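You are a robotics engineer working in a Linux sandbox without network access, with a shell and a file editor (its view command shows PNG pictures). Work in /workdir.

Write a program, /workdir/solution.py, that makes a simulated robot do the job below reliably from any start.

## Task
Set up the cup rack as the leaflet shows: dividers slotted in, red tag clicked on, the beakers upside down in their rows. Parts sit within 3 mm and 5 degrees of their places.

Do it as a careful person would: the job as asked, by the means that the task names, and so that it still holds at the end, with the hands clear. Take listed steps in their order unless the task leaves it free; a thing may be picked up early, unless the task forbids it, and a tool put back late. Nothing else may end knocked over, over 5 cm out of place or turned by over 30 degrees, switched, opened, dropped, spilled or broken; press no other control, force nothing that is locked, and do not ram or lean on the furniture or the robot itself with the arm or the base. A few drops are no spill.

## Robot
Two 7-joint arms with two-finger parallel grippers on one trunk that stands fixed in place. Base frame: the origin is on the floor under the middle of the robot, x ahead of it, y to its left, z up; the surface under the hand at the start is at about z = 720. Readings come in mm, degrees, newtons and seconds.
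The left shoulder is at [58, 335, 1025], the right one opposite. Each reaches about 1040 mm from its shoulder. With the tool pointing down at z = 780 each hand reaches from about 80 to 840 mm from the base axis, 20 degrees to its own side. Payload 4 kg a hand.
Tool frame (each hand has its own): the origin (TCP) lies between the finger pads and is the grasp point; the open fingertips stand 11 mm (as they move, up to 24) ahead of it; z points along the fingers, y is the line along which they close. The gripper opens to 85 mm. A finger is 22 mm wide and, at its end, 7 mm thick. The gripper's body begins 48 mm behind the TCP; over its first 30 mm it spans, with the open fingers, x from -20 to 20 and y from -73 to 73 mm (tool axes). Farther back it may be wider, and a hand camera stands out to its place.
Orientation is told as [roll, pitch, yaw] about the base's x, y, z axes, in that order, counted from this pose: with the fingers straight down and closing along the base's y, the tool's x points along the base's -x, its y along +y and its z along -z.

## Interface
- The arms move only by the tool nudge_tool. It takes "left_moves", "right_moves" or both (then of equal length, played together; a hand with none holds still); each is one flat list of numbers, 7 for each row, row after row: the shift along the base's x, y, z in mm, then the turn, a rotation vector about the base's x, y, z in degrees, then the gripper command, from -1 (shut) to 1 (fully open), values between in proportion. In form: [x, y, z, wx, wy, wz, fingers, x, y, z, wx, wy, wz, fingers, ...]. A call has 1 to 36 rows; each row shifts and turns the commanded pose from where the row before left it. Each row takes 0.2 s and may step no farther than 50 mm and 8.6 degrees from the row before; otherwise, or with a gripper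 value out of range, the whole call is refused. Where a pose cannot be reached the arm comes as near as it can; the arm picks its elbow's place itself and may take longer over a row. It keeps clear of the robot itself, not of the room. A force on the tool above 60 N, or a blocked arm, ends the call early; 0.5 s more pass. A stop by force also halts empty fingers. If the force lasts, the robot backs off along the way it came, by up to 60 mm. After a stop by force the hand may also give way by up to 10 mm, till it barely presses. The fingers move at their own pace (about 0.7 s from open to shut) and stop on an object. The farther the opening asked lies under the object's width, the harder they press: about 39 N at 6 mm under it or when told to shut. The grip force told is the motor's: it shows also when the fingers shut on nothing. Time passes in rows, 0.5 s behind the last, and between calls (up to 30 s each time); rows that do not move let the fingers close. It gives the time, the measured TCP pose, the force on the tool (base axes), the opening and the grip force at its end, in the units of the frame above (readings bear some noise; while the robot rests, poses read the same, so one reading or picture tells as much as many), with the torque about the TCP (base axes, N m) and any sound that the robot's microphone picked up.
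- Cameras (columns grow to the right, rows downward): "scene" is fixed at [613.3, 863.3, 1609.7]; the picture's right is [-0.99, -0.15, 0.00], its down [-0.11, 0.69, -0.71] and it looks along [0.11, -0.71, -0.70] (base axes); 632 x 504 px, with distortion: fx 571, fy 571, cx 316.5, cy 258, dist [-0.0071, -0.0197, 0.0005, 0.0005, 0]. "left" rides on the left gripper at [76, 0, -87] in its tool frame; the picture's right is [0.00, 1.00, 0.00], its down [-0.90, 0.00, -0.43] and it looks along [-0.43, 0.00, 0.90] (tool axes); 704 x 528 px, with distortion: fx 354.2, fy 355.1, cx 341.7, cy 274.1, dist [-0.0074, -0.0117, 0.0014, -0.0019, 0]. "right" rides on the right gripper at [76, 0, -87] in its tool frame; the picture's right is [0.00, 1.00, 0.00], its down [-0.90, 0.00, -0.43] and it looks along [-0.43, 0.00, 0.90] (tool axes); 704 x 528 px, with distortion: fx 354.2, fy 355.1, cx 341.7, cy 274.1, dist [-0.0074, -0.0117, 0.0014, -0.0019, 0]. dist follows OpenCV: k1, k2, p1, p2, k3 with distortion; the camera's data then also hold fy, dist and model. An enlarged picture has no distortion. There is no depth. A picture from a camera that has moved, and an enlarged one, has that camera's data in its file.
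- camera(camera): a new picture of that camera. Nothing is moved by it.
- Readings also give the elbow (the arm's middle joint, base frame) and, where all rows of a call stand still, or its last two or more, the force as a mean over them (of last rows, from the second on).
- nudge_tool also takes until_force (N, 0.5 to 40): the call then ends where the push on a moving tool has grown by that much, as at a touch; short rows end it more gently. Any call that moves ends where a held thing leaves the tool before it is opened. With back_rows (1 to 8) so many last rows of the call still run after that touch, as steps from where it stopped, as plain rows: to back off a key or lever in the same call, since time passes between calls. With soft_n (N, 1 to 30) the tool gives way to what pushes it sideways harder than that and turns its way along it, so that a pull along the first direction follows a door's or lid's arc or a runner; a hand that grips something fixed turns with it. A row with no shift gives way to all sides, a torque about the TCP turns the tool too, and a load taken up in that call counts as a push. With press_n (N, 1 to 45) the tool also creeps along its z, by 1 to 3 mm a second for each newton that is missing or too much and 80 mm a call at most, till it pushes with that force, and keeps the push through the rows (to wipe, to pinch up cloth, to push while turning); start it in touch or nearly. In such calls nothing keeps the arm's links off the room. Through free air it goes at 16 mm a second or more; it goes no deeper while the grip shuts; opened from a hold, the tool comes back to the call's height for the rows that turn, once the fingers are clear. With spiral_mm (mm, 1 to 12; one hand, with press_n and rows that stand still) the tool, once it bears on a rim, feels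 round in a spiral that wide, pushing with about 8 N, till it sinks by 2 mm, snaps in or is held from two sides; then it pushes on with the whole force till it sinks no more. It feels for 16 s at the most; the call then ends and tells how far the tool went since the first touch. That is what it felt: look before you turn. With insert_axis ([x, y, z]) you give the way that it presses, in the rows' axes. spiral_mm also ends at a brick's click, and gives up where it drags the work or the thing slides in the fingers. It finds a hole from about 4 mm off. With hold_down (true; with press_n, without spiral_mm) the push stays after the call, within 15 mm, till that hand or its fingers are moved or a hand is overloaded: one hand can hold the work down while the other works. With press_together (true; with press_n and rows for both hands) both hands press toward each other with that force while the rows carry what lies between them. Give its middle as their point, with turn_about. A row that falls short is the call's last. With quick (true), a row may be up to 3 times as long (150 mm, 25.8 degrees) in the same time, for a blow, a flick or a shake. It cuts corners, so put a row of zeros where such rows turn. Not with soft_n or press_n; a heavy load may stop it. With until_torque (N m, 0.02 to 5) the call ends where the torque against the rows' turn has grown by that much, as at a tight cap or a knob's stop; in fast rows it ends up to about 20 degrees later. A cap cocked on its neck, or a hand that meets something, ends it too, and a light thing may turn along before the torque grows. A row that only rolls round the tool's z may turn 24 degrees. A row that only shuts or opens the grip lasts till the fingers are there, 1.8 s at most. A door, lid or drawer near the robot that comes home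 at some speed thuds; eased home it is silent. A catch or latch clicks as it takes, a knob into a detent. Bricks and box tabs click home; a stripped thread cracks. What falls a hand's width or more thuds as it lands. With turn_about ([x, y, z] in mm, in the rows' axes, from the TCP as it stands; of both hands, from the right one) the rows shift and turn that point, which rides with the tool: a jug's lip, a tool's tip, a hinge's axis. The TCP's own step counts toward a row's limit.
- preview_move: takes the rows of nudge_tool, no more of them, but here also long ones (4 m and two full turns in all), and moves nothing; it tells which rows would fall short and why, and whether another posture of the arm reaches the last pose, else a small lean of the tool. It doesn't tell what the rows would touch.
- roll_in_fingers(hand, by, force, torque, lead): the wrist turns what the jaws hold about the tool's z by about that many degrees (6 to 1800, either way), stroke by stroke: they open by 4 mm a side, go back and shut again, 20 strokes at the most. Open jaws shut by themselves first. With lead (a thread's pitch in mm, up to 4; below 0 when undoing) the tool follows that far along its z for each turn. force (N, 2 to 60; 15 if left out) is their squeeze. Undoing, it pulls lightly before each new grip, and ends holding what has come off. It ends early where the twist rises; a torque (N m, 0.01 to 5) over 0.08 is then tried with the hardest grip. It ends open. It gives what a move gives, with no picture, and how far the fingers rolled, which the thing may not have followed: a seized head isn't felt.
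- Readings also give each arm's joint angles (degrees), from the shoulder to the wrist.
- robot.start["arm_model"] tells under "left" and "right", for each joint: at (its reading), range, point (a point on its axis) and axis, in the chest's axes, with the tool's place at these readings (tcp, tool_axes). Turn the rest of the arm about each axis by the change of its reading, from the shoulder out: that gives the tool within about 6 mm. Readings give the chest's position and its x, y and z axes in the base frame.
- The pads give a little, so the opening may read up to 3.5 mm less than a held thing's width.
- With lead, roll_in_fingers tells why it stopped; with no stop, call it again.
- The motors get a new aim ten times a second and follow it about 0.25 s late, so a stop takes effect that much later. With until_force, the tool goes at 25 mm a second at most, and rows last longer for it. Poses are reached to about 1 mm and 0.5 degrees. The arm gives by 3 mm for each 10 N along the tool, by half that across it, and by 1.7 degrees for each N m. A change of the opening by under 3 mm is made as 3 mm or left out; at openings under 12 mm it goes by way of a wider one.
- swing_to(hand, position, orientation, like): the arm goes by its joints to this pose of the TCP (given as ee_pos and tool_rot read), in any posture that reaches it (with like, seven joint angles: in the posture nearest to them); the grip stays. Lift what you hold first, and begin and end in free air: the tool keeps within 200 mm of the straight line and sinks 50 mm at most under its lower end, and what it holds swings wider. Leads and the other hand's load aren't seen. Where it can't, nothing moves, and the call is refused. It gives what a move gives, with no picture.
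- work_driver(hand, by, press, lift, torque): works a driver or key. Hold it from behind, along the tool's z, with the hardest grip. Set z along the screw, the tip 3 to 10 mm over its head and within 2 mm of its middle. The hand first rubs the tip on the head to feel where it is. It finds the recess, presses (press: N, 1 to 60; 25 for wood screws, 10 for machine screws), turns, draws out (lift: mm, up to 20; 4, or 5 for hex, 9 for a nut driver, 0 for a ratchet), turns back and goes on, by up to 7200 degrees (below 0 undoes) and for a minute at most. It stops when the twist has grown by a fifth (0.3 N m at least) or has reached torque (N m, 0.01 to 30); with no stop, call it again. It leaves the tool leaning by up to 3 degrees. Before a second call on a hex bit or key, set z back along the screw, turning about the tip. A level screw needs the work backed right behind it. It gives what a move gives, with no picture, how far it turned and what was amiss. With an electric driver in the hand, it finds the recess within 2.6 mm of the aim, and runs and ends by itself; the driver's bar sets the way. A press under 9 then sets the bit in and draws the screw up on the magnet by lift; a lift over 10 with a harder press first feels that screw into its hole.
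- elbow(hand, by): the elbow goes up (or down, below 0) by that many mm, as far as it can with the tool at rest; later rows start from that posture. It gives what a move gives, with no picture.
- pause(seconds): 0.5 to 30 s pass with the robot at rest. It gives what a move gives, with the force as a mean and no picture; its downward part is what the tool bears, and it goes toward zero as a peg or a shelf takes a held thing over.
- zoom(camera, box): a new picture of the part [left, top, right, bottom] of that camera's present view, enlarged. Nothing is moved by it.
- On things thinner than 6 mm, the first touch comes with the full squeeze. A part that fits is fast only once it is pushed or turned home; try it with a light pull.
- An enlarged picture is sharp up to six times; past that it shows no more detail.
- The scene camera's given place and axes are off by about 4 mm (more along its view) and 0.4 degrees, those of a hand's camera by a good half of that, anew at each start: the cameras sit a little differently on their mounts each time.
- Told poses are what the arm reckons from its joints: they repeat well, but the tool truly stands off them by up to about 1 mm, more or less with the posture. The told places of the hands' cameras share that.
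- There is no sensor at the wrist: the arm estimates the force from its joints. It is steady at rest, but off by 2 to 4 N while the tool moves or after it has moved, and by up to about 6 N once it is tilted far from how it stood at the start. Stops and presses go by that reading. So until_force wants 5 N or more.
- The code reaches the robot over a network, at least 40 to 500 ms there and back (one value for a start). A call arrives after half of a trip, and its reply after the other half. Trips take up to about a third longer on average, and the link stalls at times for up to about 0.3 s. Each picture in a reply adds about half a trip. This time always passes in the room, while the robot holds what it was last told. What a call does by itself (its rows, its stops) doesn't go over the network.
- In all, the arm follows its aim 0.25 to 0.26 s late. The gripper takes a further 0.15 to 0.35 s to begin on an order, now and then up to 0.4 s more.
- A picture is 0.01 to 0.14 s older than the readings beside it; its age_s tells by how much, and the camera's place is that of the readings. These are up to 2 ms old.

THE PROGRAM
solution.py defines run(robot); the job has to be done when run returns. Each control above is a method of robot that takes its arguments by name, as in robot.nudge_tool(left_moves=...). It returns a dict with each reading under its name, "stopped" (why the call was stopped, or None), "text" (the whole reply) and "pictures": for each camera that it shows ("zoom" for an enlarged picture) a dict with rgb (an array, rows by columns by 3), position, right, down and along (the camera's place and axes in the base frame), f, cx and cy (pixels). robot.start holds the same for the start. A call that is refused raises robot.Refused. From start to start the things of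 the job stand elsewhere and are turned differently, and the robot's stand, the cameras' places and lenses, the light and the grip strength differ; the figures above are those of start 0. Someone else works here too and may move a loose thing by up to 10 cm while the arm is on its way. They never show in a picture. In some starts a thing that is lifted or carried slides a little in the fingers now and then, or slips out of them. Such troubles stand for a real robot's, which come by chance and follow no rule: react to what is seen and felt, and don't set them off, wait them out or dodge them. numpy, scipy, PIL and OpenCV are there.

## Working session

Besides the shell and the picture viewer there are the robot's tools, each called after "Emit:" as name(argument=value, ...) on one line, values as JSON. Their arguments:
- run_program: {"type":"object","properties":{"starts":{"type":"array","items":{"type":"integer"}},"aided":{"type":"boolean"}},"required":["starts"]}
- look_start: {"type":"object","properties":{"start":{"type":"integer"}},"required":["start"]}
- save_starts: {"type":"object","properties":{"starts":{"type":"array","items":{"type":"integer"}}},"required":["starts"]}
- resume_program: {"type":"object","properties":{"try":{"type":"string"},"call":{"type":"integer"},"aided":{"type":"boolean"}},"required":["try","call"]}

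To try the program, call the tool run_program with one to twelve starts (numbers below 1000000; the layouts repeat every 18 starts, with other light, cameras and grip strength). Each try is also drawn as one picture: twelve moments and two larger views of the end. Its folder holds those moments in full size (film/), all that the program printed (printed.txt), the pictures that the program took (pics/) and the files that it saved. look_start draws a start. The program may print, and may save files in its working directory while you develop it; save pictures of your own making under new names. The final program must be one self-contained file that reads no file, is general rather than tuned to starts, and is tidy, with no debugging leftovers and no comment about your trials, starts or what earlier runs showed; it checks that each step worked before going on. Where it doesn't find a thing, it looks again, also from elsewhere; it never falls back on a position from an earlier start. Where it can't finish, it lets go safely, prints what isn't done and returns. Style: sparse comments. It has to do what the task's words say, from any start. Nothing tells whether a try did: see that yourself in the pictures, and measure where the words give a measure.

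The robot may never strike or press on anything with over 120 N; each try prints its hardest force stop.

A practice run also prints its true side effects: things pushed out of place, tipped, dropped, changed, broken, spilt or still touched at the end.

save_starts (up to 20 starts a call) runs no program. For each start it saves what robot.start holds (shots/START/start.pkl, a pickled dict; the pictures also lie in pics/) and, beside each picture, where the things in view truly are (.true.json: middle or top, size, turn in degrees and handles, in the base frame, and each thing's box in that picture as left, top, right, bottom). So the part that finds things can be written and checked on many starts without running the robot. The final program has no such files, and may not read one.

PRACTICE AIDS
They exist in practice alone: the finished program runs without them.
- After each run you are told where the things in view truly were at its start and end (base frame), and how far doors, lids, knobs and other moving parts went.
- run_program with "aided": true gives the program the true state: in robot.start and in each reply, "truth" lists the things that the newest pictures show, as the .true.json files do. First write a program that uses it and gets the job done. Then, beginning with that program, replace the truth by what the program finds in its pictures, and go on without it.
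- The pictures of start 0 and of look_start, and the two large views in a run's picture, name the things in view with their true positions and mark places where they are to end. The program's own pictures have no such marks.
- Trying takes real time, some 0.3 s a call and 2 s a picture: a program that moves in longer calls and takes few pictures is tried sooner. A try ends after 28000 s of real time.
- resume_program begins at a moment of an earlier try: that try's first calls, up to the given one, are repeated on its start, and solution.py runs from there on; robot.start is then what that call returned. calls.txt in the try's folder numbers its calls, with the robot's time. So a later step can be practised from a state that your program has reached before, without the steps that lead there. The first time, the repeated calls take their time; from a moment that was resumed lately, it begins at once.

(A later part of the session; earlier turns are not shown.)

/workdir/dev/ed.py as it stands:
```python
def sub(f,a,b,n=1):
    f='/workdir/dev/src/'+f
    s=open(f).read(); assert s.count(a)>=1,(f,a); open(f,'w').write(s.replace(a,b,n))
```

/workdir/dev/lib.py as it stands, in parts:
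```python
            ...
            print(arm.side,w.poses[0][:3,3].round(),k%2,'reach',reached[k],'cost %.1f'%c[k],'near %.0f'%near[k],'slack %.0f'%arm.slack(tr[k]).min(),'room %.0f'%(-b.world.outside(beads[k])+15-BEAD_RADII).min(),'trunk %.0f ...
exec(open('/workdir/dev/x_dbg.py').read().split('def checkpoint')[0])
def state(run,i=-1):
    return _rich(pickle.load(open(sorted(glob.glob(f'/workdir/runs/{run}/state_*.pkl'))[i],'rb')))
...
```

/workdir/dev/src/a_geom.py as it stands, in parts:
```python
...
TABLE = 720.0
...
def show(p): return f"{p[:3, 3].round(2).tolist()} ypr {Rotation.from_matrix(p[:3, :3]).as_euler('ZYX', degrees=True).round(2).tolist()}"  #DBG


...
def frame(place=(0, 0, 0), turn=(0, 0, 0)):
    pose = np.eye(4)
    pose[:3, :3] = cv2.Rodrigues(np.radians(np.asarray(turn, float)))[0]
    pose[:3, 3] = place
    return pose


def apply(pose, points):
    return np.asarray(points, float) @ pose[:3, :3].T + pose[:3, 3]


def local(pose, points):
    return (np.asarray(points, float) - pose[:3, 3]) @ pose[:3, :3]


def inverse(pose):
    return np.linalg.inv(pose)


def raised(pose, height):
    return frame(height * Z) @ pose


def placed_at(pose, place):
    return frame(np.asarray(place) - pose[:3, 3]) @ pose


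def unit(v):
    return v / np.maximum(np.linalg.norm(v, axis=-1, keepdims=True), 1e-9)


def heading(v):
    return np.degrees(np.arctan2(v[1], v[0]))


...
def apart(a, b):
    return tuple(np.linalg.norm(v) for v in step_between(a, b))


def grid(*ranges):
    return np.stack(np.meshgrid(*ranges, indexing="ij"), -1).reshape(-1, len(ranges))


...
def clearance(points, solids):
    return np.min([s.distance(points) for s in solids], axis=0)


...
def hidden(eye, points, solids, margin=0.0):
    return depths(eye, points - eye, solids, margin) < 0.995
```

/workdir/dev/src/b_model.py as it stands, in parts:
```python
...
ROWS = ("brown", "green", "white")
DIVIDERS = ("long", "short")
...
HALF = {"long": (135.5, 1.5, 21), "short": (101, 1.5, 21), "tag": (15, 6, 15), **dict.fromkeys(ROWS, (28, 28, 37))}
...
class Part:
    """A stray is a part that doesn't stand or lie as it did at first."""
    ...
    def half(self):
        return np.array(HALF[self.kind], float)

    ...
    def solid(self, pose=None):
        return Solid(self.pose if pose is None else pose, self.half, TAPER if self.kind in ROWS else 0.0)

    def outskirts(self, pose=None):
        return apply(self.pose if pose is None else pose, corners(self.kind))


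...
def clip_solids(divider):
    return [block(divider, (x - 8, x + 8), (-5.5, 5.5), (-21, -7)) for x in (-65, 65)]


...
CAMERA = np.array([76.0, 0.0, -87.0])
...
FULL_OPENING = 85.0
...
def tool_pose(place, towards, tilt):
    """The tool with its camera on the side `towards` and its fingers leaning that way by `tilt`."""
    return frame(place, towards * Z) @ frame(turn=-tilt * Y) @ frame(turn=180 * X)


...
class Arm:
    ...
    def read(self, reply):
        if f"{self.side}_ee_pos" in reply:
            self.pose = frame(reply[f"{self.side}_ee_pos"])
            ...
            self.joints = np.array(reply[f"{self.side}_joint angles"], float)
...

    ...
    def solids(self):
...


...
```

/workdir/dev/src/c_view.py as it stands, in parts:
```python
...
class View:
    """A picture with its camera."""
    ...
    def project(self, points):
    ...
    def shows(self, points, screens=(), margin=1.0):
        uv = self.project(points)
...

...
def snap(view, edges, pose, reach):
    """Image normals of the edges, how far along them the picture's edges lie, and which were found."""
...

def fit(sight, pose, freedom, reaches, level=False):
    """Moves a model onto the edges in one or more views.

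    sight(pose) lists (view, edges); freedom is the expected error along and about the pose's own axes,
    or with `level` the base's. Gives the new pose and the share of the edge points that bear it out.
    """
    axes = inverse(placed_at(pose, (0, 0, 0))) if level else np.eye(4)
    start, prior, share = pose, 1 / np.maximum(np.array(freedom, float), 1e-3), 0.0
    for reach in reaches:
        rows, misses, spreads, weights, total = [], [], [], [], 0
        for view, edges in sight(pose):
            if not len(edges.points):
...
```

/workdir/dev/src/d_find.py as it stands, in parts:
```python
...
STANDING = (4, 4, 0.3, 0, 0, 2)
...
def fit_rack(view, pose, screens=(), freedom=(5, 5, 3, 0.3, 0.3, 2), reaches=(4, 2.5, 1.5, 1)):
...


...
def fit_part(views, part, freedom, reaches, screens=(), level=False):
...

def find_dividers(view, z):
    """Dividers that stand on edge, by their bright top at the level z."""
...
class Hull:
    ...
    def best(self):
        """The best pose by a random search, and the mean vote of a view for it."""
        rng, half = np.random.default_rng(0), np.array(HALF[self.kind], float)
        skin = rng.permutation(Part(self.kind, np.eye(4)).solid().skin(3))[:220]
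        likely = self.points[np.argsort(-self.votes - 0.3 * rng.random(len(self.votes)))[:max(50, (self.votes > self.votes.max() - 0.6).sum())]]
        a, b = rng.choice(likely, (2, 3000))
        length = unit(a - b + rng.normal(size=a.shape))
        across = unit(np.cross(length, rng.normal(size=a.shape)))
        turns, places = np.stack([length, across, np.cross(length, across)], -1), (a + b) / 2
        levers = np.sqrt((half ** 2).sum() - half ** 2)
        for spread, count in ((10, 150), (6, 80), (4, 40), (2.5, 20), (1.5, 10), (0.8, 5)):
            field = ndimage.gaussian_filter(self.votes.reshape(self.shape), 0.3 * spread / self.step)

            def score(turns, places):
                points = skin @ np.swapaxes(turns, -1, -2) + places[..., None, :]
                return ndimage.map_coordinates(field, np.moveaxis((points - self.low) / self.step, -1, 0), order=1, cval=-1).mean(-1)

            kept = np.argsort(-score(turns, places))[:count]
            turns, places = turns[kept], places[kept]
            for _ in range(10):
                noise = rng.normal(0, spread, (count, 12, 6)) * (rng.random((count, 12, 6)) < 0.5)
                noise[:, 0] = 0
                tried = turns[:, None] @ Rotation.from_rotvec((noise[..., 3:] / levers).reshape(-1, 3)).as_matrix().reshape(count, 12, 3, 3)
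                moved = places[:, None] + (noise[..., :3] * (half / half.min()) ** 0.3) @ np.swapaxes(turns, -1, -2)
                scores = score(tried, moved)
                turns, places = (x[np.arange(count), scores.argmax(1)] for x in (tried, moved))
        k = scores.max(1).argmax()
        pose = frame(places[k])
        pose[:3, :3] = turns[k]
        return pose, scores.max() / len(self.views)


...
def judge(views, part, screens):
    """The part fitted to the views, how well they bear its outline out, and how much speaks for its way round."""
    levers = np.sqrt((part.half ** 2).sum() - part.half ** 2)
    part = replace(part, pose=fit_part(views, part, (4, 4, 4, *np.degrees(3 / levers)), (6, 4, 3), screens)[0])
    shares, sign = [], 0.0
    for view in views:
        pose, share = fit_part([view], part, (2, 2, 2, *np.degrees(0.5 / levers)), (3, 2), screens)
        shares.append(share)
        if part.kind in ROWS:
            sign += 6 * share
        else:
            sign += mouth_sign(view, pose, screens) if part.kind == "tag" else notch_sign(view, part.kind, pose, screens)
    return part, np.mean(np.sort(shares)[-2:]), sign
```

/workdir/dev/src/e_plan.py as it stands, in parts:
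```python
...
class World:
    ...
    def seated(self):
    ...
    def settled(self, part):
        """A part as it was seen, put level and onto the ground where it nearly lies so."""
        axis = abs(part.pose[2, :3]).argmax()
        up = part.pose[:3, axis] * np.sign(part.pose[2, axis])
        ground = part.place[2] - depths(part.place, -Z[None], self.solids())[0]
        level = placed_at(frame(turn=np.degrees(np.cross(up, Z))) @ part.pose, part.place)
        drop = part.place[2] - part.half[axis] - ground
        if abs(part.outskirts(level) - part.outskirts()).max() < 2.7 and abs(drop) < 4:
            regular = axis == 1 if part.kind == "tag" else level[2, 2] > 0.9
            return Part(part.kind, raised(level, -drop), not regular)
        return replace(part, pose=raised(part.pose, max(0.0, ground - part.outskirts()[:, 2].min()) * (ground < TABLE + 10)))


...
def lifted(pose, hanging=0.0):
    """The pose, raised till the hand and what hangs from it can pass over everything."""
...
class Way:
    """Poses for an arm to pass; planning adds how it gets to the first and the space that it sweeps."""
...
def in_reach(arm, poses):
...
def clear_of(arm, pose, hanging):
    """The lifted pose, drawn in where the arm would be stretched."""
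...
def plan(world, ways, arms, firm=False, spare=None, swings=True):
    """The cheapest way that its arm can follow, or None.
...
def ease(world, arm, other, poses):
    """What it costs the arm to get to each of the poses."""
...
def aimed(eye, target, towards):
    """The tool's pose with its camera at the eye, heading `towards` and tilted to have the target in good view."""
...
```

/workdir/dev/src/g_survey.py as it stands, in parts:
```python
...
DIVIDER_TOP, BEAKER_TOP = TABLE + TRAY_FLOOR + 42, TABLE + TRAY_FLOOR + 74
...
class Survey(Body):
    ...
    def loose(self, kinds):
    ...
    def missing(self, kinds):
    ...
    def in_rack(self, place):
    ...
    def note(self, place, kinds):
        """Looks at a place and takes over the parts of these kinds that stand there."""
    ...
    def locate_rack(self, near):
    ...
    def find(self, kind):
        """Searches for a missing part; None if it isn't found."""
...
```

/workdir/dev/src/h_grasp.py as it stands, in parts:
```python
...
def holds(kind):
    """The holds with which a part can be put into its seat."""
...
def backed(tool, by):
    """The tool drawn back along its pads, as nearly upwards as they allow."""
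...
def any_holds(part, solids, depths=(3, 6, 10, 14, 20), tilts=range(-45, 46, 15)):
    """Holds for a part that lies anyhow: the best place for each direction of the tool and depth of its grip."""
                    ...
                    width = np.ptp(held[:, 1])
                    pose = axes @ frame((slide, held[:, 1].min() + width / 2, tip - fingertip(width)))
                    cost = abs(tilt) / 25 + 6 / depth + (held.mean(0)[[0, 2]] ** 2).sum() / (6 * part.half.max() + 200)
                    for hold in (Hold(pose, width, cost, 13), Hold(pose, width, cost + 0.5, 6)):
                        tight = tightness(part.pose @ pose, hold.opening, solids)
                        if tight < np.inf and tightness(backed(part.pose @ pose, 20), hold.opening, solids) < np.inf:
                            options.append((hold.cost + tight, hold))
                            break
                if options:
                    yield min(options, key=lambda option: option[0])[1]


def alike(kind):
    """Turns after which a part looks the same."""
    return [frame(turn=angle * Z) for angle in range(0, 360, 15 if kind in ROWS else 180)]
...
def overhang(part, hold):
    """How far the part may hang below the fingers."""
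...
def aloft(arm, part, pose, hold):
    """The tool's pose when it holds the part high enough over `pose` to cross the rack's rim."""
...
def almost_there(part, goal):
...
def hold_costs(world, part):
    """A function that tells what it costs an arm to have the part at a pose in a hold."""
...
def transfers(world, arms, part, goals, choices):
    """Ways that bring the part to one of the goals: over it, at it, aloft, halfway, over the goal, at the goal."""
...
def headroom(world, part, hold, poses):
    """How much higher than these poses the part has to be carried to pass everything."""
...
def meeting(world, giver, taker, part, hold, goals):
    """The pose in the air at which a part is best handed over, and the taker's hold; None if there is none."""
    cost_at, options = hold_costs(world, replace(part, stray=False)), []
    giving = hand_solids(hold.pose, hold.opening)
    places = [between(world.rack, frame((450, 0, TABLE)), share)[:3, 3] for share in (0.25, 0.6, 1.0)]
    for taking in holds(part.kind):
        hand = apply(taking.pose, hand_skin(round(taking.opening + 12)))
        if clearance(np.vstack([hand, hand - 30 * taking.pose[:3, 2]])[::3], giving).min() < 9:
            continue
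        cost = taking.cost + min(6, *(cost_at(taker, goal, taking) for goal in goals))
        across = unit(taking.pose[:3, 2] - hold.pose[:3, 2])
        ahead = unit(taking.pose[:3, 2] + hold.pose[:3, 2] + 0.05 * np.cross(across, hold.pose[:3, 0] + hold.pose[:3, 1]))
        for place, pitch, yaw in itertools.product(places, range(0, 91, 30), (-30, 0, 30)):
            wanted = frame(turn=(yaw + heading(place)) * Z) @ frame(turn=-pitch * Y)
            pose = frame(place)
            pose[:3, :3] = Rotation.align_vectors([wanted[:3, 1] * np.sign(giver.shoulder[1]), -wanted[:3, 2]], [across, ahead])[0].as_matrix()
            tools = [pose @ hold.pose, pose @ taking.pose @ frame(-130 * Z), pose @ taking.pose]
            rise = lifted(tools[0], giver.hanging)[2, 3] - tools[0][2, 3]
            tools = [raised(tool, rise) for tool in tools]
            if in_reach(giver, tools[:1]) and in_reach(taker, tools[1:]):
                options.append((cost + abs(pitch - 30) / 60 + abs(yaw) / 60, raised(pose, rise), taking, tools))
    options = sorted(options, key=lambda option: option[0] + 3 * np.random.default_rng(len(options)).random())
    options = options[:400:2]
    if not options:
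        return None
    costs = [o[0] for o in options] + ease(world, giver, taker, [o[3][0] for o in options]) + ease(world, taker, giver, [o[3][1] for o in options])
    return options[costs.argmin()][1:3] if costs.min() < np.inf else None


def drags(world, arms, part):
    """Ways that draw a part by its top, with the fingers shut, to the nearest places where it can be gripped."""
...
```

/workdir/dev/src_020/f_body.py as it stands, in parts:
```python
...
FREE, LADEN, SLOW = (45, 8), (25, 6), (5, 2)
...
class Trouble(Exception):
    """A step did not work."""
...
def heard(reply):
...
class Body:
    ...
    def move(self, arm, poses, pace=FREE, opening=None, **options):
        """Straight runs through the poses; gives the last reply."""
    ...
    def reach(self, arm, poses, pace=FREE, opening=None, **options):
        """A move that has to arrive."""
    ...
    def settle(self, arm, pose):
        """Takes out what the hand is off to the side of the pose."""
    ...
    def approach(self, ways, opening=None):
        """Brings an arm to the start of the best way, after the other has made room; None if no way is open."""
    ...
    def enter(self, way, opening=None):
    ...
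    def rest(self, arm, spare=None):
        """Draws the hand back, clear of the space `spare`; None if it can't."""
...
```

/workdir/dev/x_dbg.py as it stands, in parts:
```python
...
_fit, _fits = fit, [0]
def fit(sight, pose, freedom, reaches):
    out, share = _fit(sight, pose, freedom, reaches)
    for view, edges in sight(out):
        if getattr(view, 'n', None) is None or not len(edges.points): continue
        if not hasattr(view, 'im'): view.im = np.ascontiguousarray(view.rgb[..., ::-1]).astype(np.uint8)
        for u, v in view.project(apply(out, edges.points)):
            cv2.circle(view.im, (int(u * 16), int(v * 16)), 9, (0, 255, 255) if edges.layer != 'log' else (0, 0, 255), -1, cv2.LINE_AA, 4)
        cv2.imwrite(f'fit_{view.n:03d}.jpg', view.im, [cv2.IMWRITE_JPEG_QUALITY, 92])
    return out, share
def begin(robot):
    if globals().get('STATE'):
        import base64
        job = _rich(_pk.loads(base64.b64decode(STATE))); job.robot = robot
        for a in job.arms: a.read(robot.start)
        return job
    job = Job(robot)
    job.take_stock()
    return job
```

```bash
cd /workdir && python3 - <<'E'
exec(open('dev/ed.py').read())
sub('h_grasp.py','''    options = sorted(options, key=lambda option: option[0] + 3 * np.random.default_rng(len(options)).random())
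    options = options[:400:2]
    if not options:
        return None
''','''    if not options:
        return None
    variety = 2.5 * np.random.default_rng(0).random(len(options))
    options = [options[k] for k in np.argsort([o[0] for o in options] + variety)[:200]]
''')
sub('b_model.py','''    def outskirts(self''','''    def freedom(self, play):
        """Shifts along and turns about its axes that move its ends by about `play`."""
        return np.r_[np.full(3, play), np.degrees(play / np.sqrt((self.half ** 2).sum() - self.half ** 2))]

    def outskirts(self''')
sub('d_find.py','''    levers = np.sqrt((part.half ** 2).sum() - part.half ** 2)
    part = replace(part, pose=fit_part(views, part, (4, 4, 4, *np.degrees(3 / levers)), (6, 4, 3), screens)[0])''','''    part = replace(part, pose=fit_part(views, part, part.freedom(3), (6, 4, 3), screens)[0])''')
sub('d_find.py','(2, 2, 2, *np.degrees(0.5 / levers))','(2, 2, 2, *part.freedom(0.5)[3:])')
sub('d_find.py','''        rng, half = np.random.default_rng(0), np.array(HALF[self.kind], float)
        skin = rng.permutation(Part(self.kind, np.eye(4)).solid().skin(3))[:220]''','''        rng, part = np.random.default_rng(0), Part(self.kind, np.eye(4))
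        skin = rng.permutation(part.solid().skin(3))[:220]''')
sub('d_find.py','''        levers = np.sqrt((half ** 2).sum() - half ** 2)
''','''        strides = part.freedom(1) * np.r_[(part.half / part.half.min()) ** 0.3, 1, 1, 1]
''')
sub('d_find.py','''noise = rng.normal(0, spread, (count, 12, 6)) *''','''noise = rng.normal(0, spread * strides, (count, 12, 6)) *''')
sub('d_find.py','''Rotation.from_rotvec((noise[..., 3:] / levers).reshape(-1, 3)).as_matrix()''','''Rotation.from_rotvec(noise[..., 3:].reshape(-1, 3), degrees=True).as_matrix()''')
sub('d_find.py','''(noise[..., :3] * (half / half.min()) ** 0.3) @''','''noise[..., :3] @''')
sub('e_plan.py','''        axis = abs(part.pose[2, :3]).argmax()
''','''        if part.kind == "tag" and part.pose[2, 1] < 0:
            part = replace(part, pose=part.pose @ frame(turn=180 * Z))
        axis = abs(part.pose[2, :3]).argmax()
''')
open('dev/src/i_job.py','w').write('''

# ---------------------------------------------------------------- handling parts

# Expected errors along and about a part's own axes: as it is held, and as it sits in the rack.
HELD = {**dict.fromkeys(DIVIDERS, (6, 0.7, 6, 0.2, 5, 0.3)), **dict.fromkeys(ROWS, (4, 4, 2, 0, 0, 0)), "tag": (1, 3, 3, 8, 0.5, 0.5)}
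SEATED = {**dict.fromkeys(DIVIDERS, (0.2, 0.5, 4, 0.5, 2, 0.2)), **dict.fromkeys(ROWS, (4, 4, 0.5, 0, 0, 0)), "tag": (2, 2, 3, 2, 2, 2)}
DOWN = [0.0, 0.0, -1.0]


@dataclass(eq=False)
class Load:
    """A part in the fingers; unless it was a stray, with its former pose and the tool's poses from there."""
    arm: Arm
    part: Part
    hold: Hold
    origin: np.ndarray = None
    path: list = None

    @property
    def held(self):
        return self.arm.width > self.hold.width - min(4, 0.4 * self.hold.width)

    @property
    def pose(self):
        return self.arm.pose @ inverse(self.hold.pose)


class Hands(Survey):
    """Takes, carries and lets go of parts."""

    def __init__(self, robot):
        super().__init__(robot)
        self.load = None

    def grip(self, arm, part, hold):
        """Goes the last bit to the part and closes on it."""
        grasp = part.pose @ hold.pose @ frame(1.2 * part.stray * Z)
        self.reach(arm, [grasp], SLOW, until_force=8)
        self.move(arm, [grasp], opening=hold.squeeze)
        if not hold.width - min(6, 0.6 * hold.width) < arm.width < hold.width + 2.5 + 3 * part.stray:
            raise Trouble("the fingers did not close on it")
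        self.load = Load(arm, part, replace(hold, pose=inverse(part.pose) @ arm.pose, width=arm.width))
        arm.hanging = overhang(part, hold)

    def take(self, ways):
        """Picks a part up and brings it over its goal; gives that goal, or None if no way is open."""
        way = ways and self.approach(ways, ways[0].about[2].opening)
        if not way:
            return None
        world, arm, (part, goal, hold) = self.world, way.arm, way.about
        freedom = (4, 4, 2, 0, 0, 0) if part.kind in ROWS and not part.stray else STANDING
        pose, share = fit_part([self.view(arm)], part, freedom, (6, 4, 2), world.solids(part)[1:], level=True)
        log("take", part.kind, arm.side, f"cost {way.cost:.1f}", show(part.pose), "->", show(pose), f"share {share:.2f}", "hold", show(hold.pose), hold.width)  #DBG
        if share > 0.55:
            part.pose = pose
        elif not part.stray:
            raise Trouble("it is no longer where it was")
        grasp = part.pose @ hold.pose
        world.tried.append(grasp)
        self.reach(arm, [backed(grasp, 30)], opening=hold.opening)
        self.grip(arm, part, hold)
        rise = 0 if almost_there(part, goal) else headroom(world, part, hold, way.poses[2:5])
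        path = [raised(pose, rise) for pose in way.poses[2:5]]
        path[0] = frame((grasp - way.poses[1])[:3, 3] * [1, 1, 0]) @ path[0]
        world.loose.remove(part)
        self.hints[part.kind] = [part.place]
        if not part.stray:
            self.load.origin, self.load.path = part.pose, path
            if part.kind in DIVIDERS and not self.in_rack(part.place):
                world.clips += clip_solids(part.pose)
        log("  gripped at", self.clock)  #DBG
        self.reach(arm, [raised(grasp, min(50 if part.stray else 15, path[0][2, 3] - grasp[2, 3]))], SLOW, until_force=25)
        world.tried.pop()
        self.reach(arm, path, LADEN)
        return goal

    def take_anyhow(self, part, goals):
        """Takes a part with whatever hold there is; where there is none, draws it into the open."""
        goal = self.take(transfers(self.world, self.arms, part, goals, list(any_holds(part, self.world.solids(part)))))
        if goal is not None:
            return goal
        way = self.approach(drags(self.world, self.arms, part), 0)
        if way is None:
            raise Trouble("no arm can get at it")
        arm, (_, touch, end) = way.arm, way.poses
        log("drag", show(touch), (end - touch)[:3, 3])  #DBG
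        self.reach(arm, [raised(touch, 15)])
        self.move(arm, [raised(touch, -5)], SLOW, until_force=5)
        self.move(arm, [frame((end - touch)[:3, 3]) @ arm.aim], SLOW, press_n=7, insert_axis=DOWN)
        self.reach(arm, [raised(arm.aim, 40)], LADEN)
        self.hints[part.kind] = [part.place + (end - touch)[:3, 3]]
        raise Trouble("it had to be drawn into the open first")

    def hand_over(self, goals):
        """Passes the load to the other hand, which takes it as it has to be put in."""
        load, part = self.load, self.load.part
        giver, taker = load.arm, self.other(load.arm)
        self.rest(taker)
        pose, hold = meeting(self.world, giver, taker, part, load.hold, goals)
        log("hand over", show(pose), show(hold.pose))  #DBG
        for arm, tool in ((giver, pose @ load.hold.pose), (taker, pose @ hold.pose @ frame(-130 * Z))):
            way = plan(self.world, [Way(arm, [tool])], self.arms, firm=True, swings=False)
            if way is None:
                raise Trouble("the hands can't meet")
            self.enter(way, FULL_OPENING if arm is taker else None)
        views = [self.view(giver), self.view(taker)]
        part.pose, share = fit_from_afar(lambda at: fit_part(views, replace(part, pose=at), part.freedom(5), (8, 5, 3)),
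                                         load.pose, part.freedom(9), 0.7)
        log("  in the air", show(inverse(load.pose) @ part.pose), share)  #DBG
        if share < 0.35:
            raise Trouble("it is not in the fingers as it should be")
        part.pose, _ = fit_part(views[1:], part, (1.5, 1.5, 1.5, 0, 0, 0), (4, 3))
        self.reach(taker, [part.pose @ hold.pose @ frame(-45 * Z)], LADEN, hold.opening + 12, until_force=8)
        self.grip(taker, part, hold)
        self.move(giver, [giver.aim], opening=min(load.hold.opening + 10, FULL_OPENING))
        giver.hanging = 0.0
        self.reach(giver, [giver.aim @ frame(-60 * Z)], (10, 2))
        self.move(giver, [giver.aim @ frame(-60 * Z)])
        self.rest(giver)

    def carry(self, goals):
        """Brings the load over one of the goals; gives that goal, or None if its arm can't."""
        arm, part, hold = self.load.arm, self.load.part, self.load.hold
        cost_at = hold_costs(self.world, part)
        ways = [Way(arm, [raised(aloft(arm, part, goal, hold), 25), goal @ hold.pose], cost_at(arm, goal, hold), goal) for goal in goals]
        way = self.approach([way for way in ways if way.cost < np.inf])
        return way and way.about

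    def lower(self, target, by, force):
        """Lowers the held part towards a height over its target; gives the height at which it ends."""
        arm = self.load.arm
        self.move(arm, [raised(arm.aim, target[2, 3] + by - arm.aim[2, 3])], SLOW, until_force=force)
        if not self.load.held:
            raise Trouble("it left the fingers")
        return arm.pose[2, 3] - target[2, 3]

    def feel_in(self, target):
        """Feels for the slot under the part; gives the height at which it ends, infinite if it slid off to the side."""
        arm = self.load.arm
        self.move(arm, [arm.aim], press_n=12, spiral_mm=3, insert_axis=DOWN)
        miss = arm.pose[:3, 3] - target[:3, 3]
        return miss[2] if np.linalg.norm(miss[:2]) < 5 else np.inf

    def release(self):
        arm, opening = self.load.arm, self.load.hold.opening
        push = arm.pose[2, 3] - arm.aim[2, 3]
        if push > 3:
            self.move(arm, [raised(arm.aim, push - 1.5)], SLOW)
        self.move(arm, [arm.aim], opening=opening)
        self.load, arm.hanging = None, 0.0
        self.reach(arm, [backed(arm.aim, 30)], (10, 2))
        self.reach(arm, [clear_of(arm, raised(arm.aim, 10), 0)])

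    def set_down(self, goal):
        """Lets the held part go on the table or a tray."""
        arm, kind = self.load.arm, self.load.part.kind
        target = goal @ self.load.hold.pose
        self.reach(arm, [raised(target, arm.aim[2, 3] - target[2, 3]), raised(target, 25)], LADEN, until_force=10)
        if self.lower(target, -2, 7) > 8 and kind in DIVIDERS:
            self.feel_in(target)
        self.hints[kind] = [goal[:3, 3]]
        self.release()

    def put_back(self):
        """Returns the load the way it came; a stray, or what can't be returned, is set down where it is."""
        load, arm = self.load, self.load.arm
        path, load.path = load.path, None
        self.hints[load.part.kind] = [load.pose[:3, 3] * [1, 1, 0] + (TABLE + 15) * Z]
        if load.held and path:
            passed = np.argmin([np.dot(apart(arm.aim, pose), (1, 3)) for pose in path])
            self.reach(arm, [raised(arm.aim, max(0, path[passed][2, 3] - arm.aim[2, 3])), *path[passed::-1]], LADEN)
            return self.set_down(load.origin)
        if load.held:
            self.move(arm, [raised(arm.aim, TABLE - load.part.outskirts(load.pose)[:, 2].min())], SLOW, until_force=6)
        self.release()

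    def clear_hands(self):
        """Puts back what is still held, and lifts the open hands."""
        if self.load:
            self.put_back()
        for arm in self.arms:
            arm.hanging = 0.0
            if lifted(arm.aim)[2, 3] > arm.aim[2, 3] + 1:
                self.move(arm, [arm.aim], opening=min(max(arm.opening, arm.width + 10), FULL_OPENING))
                self.reach(arm, [backed(arm.aim, 20), clear_of(arm, backed(arm.aim, 25), 0)], LADEN)


# ---------------------------------------------------------------- the job

class Job(Hands):
    def refit_rack(self, view, screens=()):
        """The rack as this view shows it; its mesh may mislead the fit by one square."""
        world = self.world
        screens = [p.solid() for p in world.loose + world.seated()] + list(screens)
        pose, share = fit_from_afar(lambda at: fit_rack(view, at, screens), world.rack, (14, 14, 0, 0, 0, 0), 0.65)
        log("  rack", show(pose), f"share {share:.2f}")  #DBG
        return pose if share > 0.5 else None

    def side_view(self, arm, points, across):
        """Brings the other hand's camera to where it sees the points, roughly along `across`."""
        other, target = self.other(arm), points.mean(0)
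        screens = arm.solids() + self.world.solids()

        def drawback(eye):
            sight = unit(target - eye)
            return 10 * hidden(eye, points, screens, 2).mean() + 6 * (1 - abs(sight @ across)) + np.linalg.norm(target - eye) / 200

        ways = []
        for azimuth, slant, distance in itertools.product(range(0, 360, 15), (30, 45, 58, 70), (260, 350, 450, 600)):
            eye = target - distance * tool_pose(target, azimuth, slant)[:3, 2]
            poses = [aimed(eye, target, azimuth + turn) for turn in (-22, 0, 22)]
            poses = [p for p in poses if in_reach(other, [p]) and lifted(p)[2, 3] == p[2, 3]]
            ways += [Way(other, [p], cost) for cost in ([drawback(eye)] if poses else []) for p in poses]
        way = plan(self.world, ways, self.arms, firm=True, spare=np.vstack([arm.now, arm.now - 60 * Z]), swings=False)
        pixel = other.lens.project(local(other.pose, target))
        aiming = (abs(pixel / other.lens.size - [0.5, 0.35]) < 0.3).all()
        log("  side view", way and (way.poses[0][:3, 3], round(way.cost, 1)), "now", aiming, round(drawback(apply(other.pose, CAMERA)), 1))  #DBG
        if way and not (aiming and drawback(apply(other.pose, CAMERA)) < way.cost):
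            self.enter(way, FULL_OPENING)

    def rack_views(self, arm, part):
        """Views of a part near the rack, which is measured anew: the hand's own, and for flat parts the other's."""
        world, views = self.world, [self.view(arm)]
        rack = self.refit_rack(views[0], [part.solid()])
        if rack is None:
            raise Trouble("the rack is no longer where it was")
        world.rack = rack
        if part.kind not in ROWS:
            points = part.outskirts()
            view = self.view(self.other(arm), np.vstack([points + 25 * Z, points - 50 * Z]))
            seen = self.refit_rack(view, [part.solid()]) if view.shows(points).mean() > 0.25 else None
            if seen is not None:
                view.shift(rack @ inverse(seen))
                views.append(view)
        return views

    def sight_held(self):
        """Measures how the part sits in the fingers."""
        load, arm, part = self.load, self.load.arm, self.load.part
        part.pose, freedom = load.pose, np.array(HELD[part.kind])
        if part.kind not in ROWS:
            self.side_view(arm, part.outskirts(), arm.pose[:3, 1])
        views = self.rack_views(arm, part)
        pose, share = fit_from_afar(lambda at: fit_part(views, replace(part, pose=at), freedom, (8, 5, 3, 1.5)), part.pose, 2 * freedom, 0.65)
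        if part.kind not in ROWS and len(views) == 1:
            # One view tells little about the distance.
            sight = unit(part.place - views[0].eye)
            pose = frame((part.place - pose[:3, 3]) @ sight * sight) @ pose
        log("  held", show(inverse(part.pose) @ pose), f"share {share:.2f} views {len(views)}")  #DBG
        if share < 0.45 or not load.held:
            raise Trouble("it is not in the fingers as it should be")
        part.pose, load.hold.pose = pose, inverse(pose) @ arm.pose

    def press_home(self):
        """Pushes the tag harder and harder, giving way to the side, till it is heard to snap."""
        arm = self.load.arm
        start, idle = arm.aim, arm.force
        for _ in range(10):
            push = arm.force - idle
            reply = self.move(arm, [frame((*0.15 * push[:2], -3)) @ arm.aim], (1.5, 2))
            snapped = any(word in heard(reply) for word in ("snap", "click"))
            if snapped or reply["stopped"] or arm.force[2] - idle[2] > 50:
                break
        self.move(arm, [placed_at(start, arm.pose[:3, 3])], SLOW)
        return snapped

    def insert(self, goal):
        """Lowers the held part into its seat; tells whether it went home."""
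        arm, kind = self.load.arm, self.load.part.kind
        target = goal @ self.load.hold.pose
        height = arm.aim[2, 3] - target[2, 3]
        over = raised(target, min(height, 25 if kind == "tag" else 52))
        self.reach(arm, [raised(target, height), over], LADEN)
        if kind in ROWS:
            if height > 10 and self.lower(target, 6, 8) > 9:
                return False
            self.settle(arm, target)
            return self.lower(target, -3, 7) < 6
        self.settle(arm, over)
        height = self.lower(target, -2, 8)
        for _ in range(2):
            height = self.feel_in(target) if 8 < height < np.inf else height
        log("  height", height)  #DBG
        return height <= 8 and (self.press_home() if kind == "tag" else self.lower(target, -8, 18) < 7)

    def goals(self, seat):
        return [self.world.rack @ seat.pose @ turn for turn in alike(seat.kind)]

    def ways_to(self, seat, parts):
        goals = [(0.0, goal) for goal in self.goals(seat)]
        return [way for part in parts for way in transfers(self.world, self.arms, part, goals, holds(seat.kind))]

    def effort(self, seat, tag):
        way = None if tag.stray else plan(self.world, self.ways_to(seat, [tag]), self.arms)
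        return way.cost if way else np.inf

    def ready_tag(self, seat):
        """Finds the tag, and lays it otherwise if it can't well be brought onto the tongue as it lies."""
        world = self.world
        for tries_left in (3, 2, 1, 0):
            world.loose = [p for p in world.loose if p.kind != "tag"]
            tag = self.find("tag")
            if tag is None:
                raise Trouble("it was not found")
            effort = self.effort(seat, tag)
            log("effort", effort)  #DBG
            if effort < 10 or not tries_left:
                return
            world.loose.remove(tag)
            spots = [np.array([x, y, TABLE + 6]) for x, y, _ in apply(world.rack, grid((-90, -20, 25), [-150], [0]))]
            spots = [tag.place] * (not tag.stray) + [p for p in spots if clearance(p + 10 * Z, world.solids()[1:]) > 12]
            poses = [frame(spot, (heading(world.rack[:3, 0]) + turn) * Z) @ frame(turn=90 * X) for spot in spots for turn in range(0, 360, 30)]
            efforts = [self.effort(seat, Part("tag", pose)) for pose in poses]
            world.loose.append(tag)
            log("efforts", np.reshape(efforts, (-1, 12)))  #DBG
            goals = [(efforts[k], poses[k] @ turn) for k in np.argsort(efforts)[:10] if efforts[k] < effort - 2 for turn in alike("tag")]
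            if not goals:
                return
            self.set_down(self.take_anyhow(tag, goals))

    def fetch(self, seat):
        """Brings a part over the seat, one that is in the way first; gives the pose that it is to have there."""
        if seat.kind == "tag":
            self.ready_tag(seat)
        parts = self.loose([seat.kind])
        parts = [p for p in parts if p.stray or self.in_rack(p.place)][:1] or parts
        goal = self.take(self.ways_to(seat, parts))
        if goal is None and parts and seat.kind != "tag":
            parts[0].stray = True
            self.take_anyhow(parts[0], [(0.0, parts[0].pose)])
            for _ in range(3):
                self.hand_over(self.goals(seat))
                goal = self.carry(self.goals(seat))
                if goal is not None:
                    break
        if goal is None:
            raise Trouble("no arm can bring it there" if parts else "it was not found")
        self.load.part.stray = False
        self.load.arm.hanging = overhang(self.load.part, self.load.hold)
        return goal

    def fill(self, seat):
        world = self.world
        inside = inverse(world.rack) @ self.fetch(seat)
        arm, part = self.load.arm, self.load.part
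        for _ in range(3):
            over = arm.aim
            self.sight_held()
            if self.insert(world.rack @ inside):
                break
            self.reach(arm, [raised(arm.aim, over[2, 3] - arm.aim[2, 3])], (10, 2))
        else:
            raise Trouble("it does not go in")
        self.release()
        part.pose = world.rack @ inside
        self.hints[seat.kind] = [part.place]
        views = self.rack_views(arm, part)
        part.pose = world.rack @ inside
        pose, share = fit_part(views, part, SEATED[seat.kind], (6, 4, 2), [] if seat.kind in ROWS else world.solids())
        shift, turn = apart(part.pose, pose)
        log("seated", seat.name, show(inverse(world.rack @ seat.pose) @ pose), f"share {share:.2f}")  #DBG
        if share < 0.5:
            raise Trouble("it is not to be seen in its place")
        if seat.kind in ROWS and shift > 1.9:
            part.pose = pose
            world.loose.append(part)
            return
        seat.filled = True

    def recover(self, seat):
        """Frees the hands and takes stock of the rack and of the parts that are due."""
        self.clear_hands()
        self.locate_rack(self.world.rack[:3, 3])
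        if seat.kind == "tag":
            return
        kinds = ROWS if seat.kind in ROWS else DIVIDERS
        self.world.loose = [p for p in self.world.loose if not self.in_rack(p.place)]
        if kinds == ROWS:
            self.note(self.world.rack[:3, 3] + 60 * Z, kinds)
        self.note(self.stores[kinds], kinds)
        for kind in sorted(kinds, key=lambda k: k != seat.kind):
            while self.missing([kind]) > 0 and self.find(kind):
                pass

    def complete(self, seat):
        troubled = False
        for _ in range(8):
            try:
                if troubled:
                    self.recover(seat)
                self.fill(seat)
                troubled = False
            except Trouble as trouble:
                print(f"{seat.name}: {trouble}")
                log(f"TROUBLE {seat.name}: {trouble}")  #DBG
                troubled = True
            if seat.filled:
                return
        raise Trouble(f"the {seat.name} could not be put in")
''')
sub('h_grasp.py','''and the taker's hold; None if there is none."""''','''and the taker's hold."""''')
sub('h_grasp.py','''    if not options:
        return None
    variety''','''    variety''')
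sub('h_grasp.py','''    costs = [o[0] for o in options] + ease(world, giver, taker, [o[3][0] for o in options]) + ease(world, taker, giver, [o[3][1] for o in options])
    return options[costs.argmin()][1:3] if costs.min() < np.inf else None''','''    if options:
        costs, poses, takings, tools = zip(*options)
        costs = costs + ease(world, giver, taker, [t[0] for t in tools]) + ease(world, taker, giver, [t[1] for t in tools])
        if costs.min() < np.inf:
            return poses[costs.argmin()], takings[costs.argmin()]
    raise Trouble("it can't be handed over")''')
s=open('dev/x_dbg.py').read()
s=s.replace("def fit(sight, pose, freedom, reaches):\n    out, share = _fit(sight, pose, freedom, reaches)\n","def fit(sight, pose, freedom, reaches, level=False):\n    out, share = _fit(sight, pose, freedom, reaches, level)\n    if _fits[0]: return out, share\n")
s=s.replace("def begin(robot):","""_afar = fit_from_afar
def fit_from_afar(fit_from, pose, spread, enough):
    _fits[0] += 1
    out = _afar(fit_from, pose, spread, enough)
    _fits[0] -= 1
    fit_from(out[0])
    return out
def begin(robot):""")
open('dev/x_dbg.py','w').write(s)
E
cat > /tmp/t.py <<'E'
exec(open('/workdir/dev/lib.py').read())
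log=lambda *a: print(*a,end=' ')
for r in sorted(glob.glob('runs/020*')+glob.glob('runs/019*')):
    j=state(r[5:],0); w=j.world
    L=open(r+'/log.txt').read()
    out=[]
    for f in sorted(glob.glob(r+'/pics/0[01]*_left.png'))[1:3]:
        v=View(load(f))
        if v.eye[2]>1080 and abs(local(w.tray,v.eye)[1])<100:
            t=time.time(); d=find_dividers(v,DIVIDER_TOP); print(r,len(d))
E
python3 /tmp/t.py
```

```text
  divider shares [np.float64(0.86), np.float64(0.96), np.float64(1.0), np.float64(0.98), np.float64(0.98)] runs/019_start10 5
  divider shares [np.float64(0.87), np.float64(0.96), np.float64(0.98), np.float64(1.0), np.float64(0.97)] runs/019_start11 5
  divider shares [np.float64(0.95), np.float64(0.95), np.float64(0.98), np.float64(1.0), np.float64(1.0)] runs/019_start13 5
  divider shares [np.float64(0.94), np.float64(0.98), np.float64(0.95), np.float64(1.0), np.float64(0.98)] runs/019_start2 5
  divider shares [np.float64(0.78), np.float64(0.98), np.float64(0.94), np.float64(0.97), np.float64(0.97)] runs/019_start4 5
  divider shares [np.float64(0.72), np.float64(0.76), np.float64(0.92), np.float64(0.98), np.float64(0.99)] runs/019_start6 5
  divider shares [np.float64(0.95), np.float64(0.96), np.float64(0.97), np.float64(0.98), np.float64(0.96)] runs/020_start12 5
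  divider shares [np.float64(0.97), np.float64(0.96), np.float64(1.0), np.float64(1.0), np.float64(0.98)] runs/020_start13 5
  divider shares [np.float64(0.94), np.float64(0.97), np.float64(0.98), np.float64(1.0), np.float64(0.95)] runs/020_start14 5
  divider shares [np.float64(0.99), np.float64(0.92), np.float64(0.95), np.float64(0.98), np.float64(1.0)] runs/020_start16 5
  divider shares [np.float64(0.97), np.float64(0.96), np.float64(0.96), np.float64(0.95), np.float64(0.99)] runs/020_start17 5
  divider shares [np.float64(0.71), np.float64(0.98), np.float64(0.95), np.float64(0.76), np.float64(0.97)] runs/020_start18 5
  divider shares [np.float64(0.85), np.float64(0.95), np.float64(1.0), np.float64(1.0), np.float64(0.96)] runs/020_start19 5
  divider shares [np.float64(0.75), np.float64(0.95), np.float64(0.95), np.float64(0.98), np.float64(0.95)] runs/020_start22 5
  divider shares [np.float64(0.99), np.float64(0.96), np.float64(0.98), np.float64(0.98), np.float64(0.99)] runs/020_start8 5
  divider shares [np.float64(1.0), np.float64(0.67), np.float64(0.94), np.float64(0.95), np.float64(0.86)] runs/020_start9 5
```

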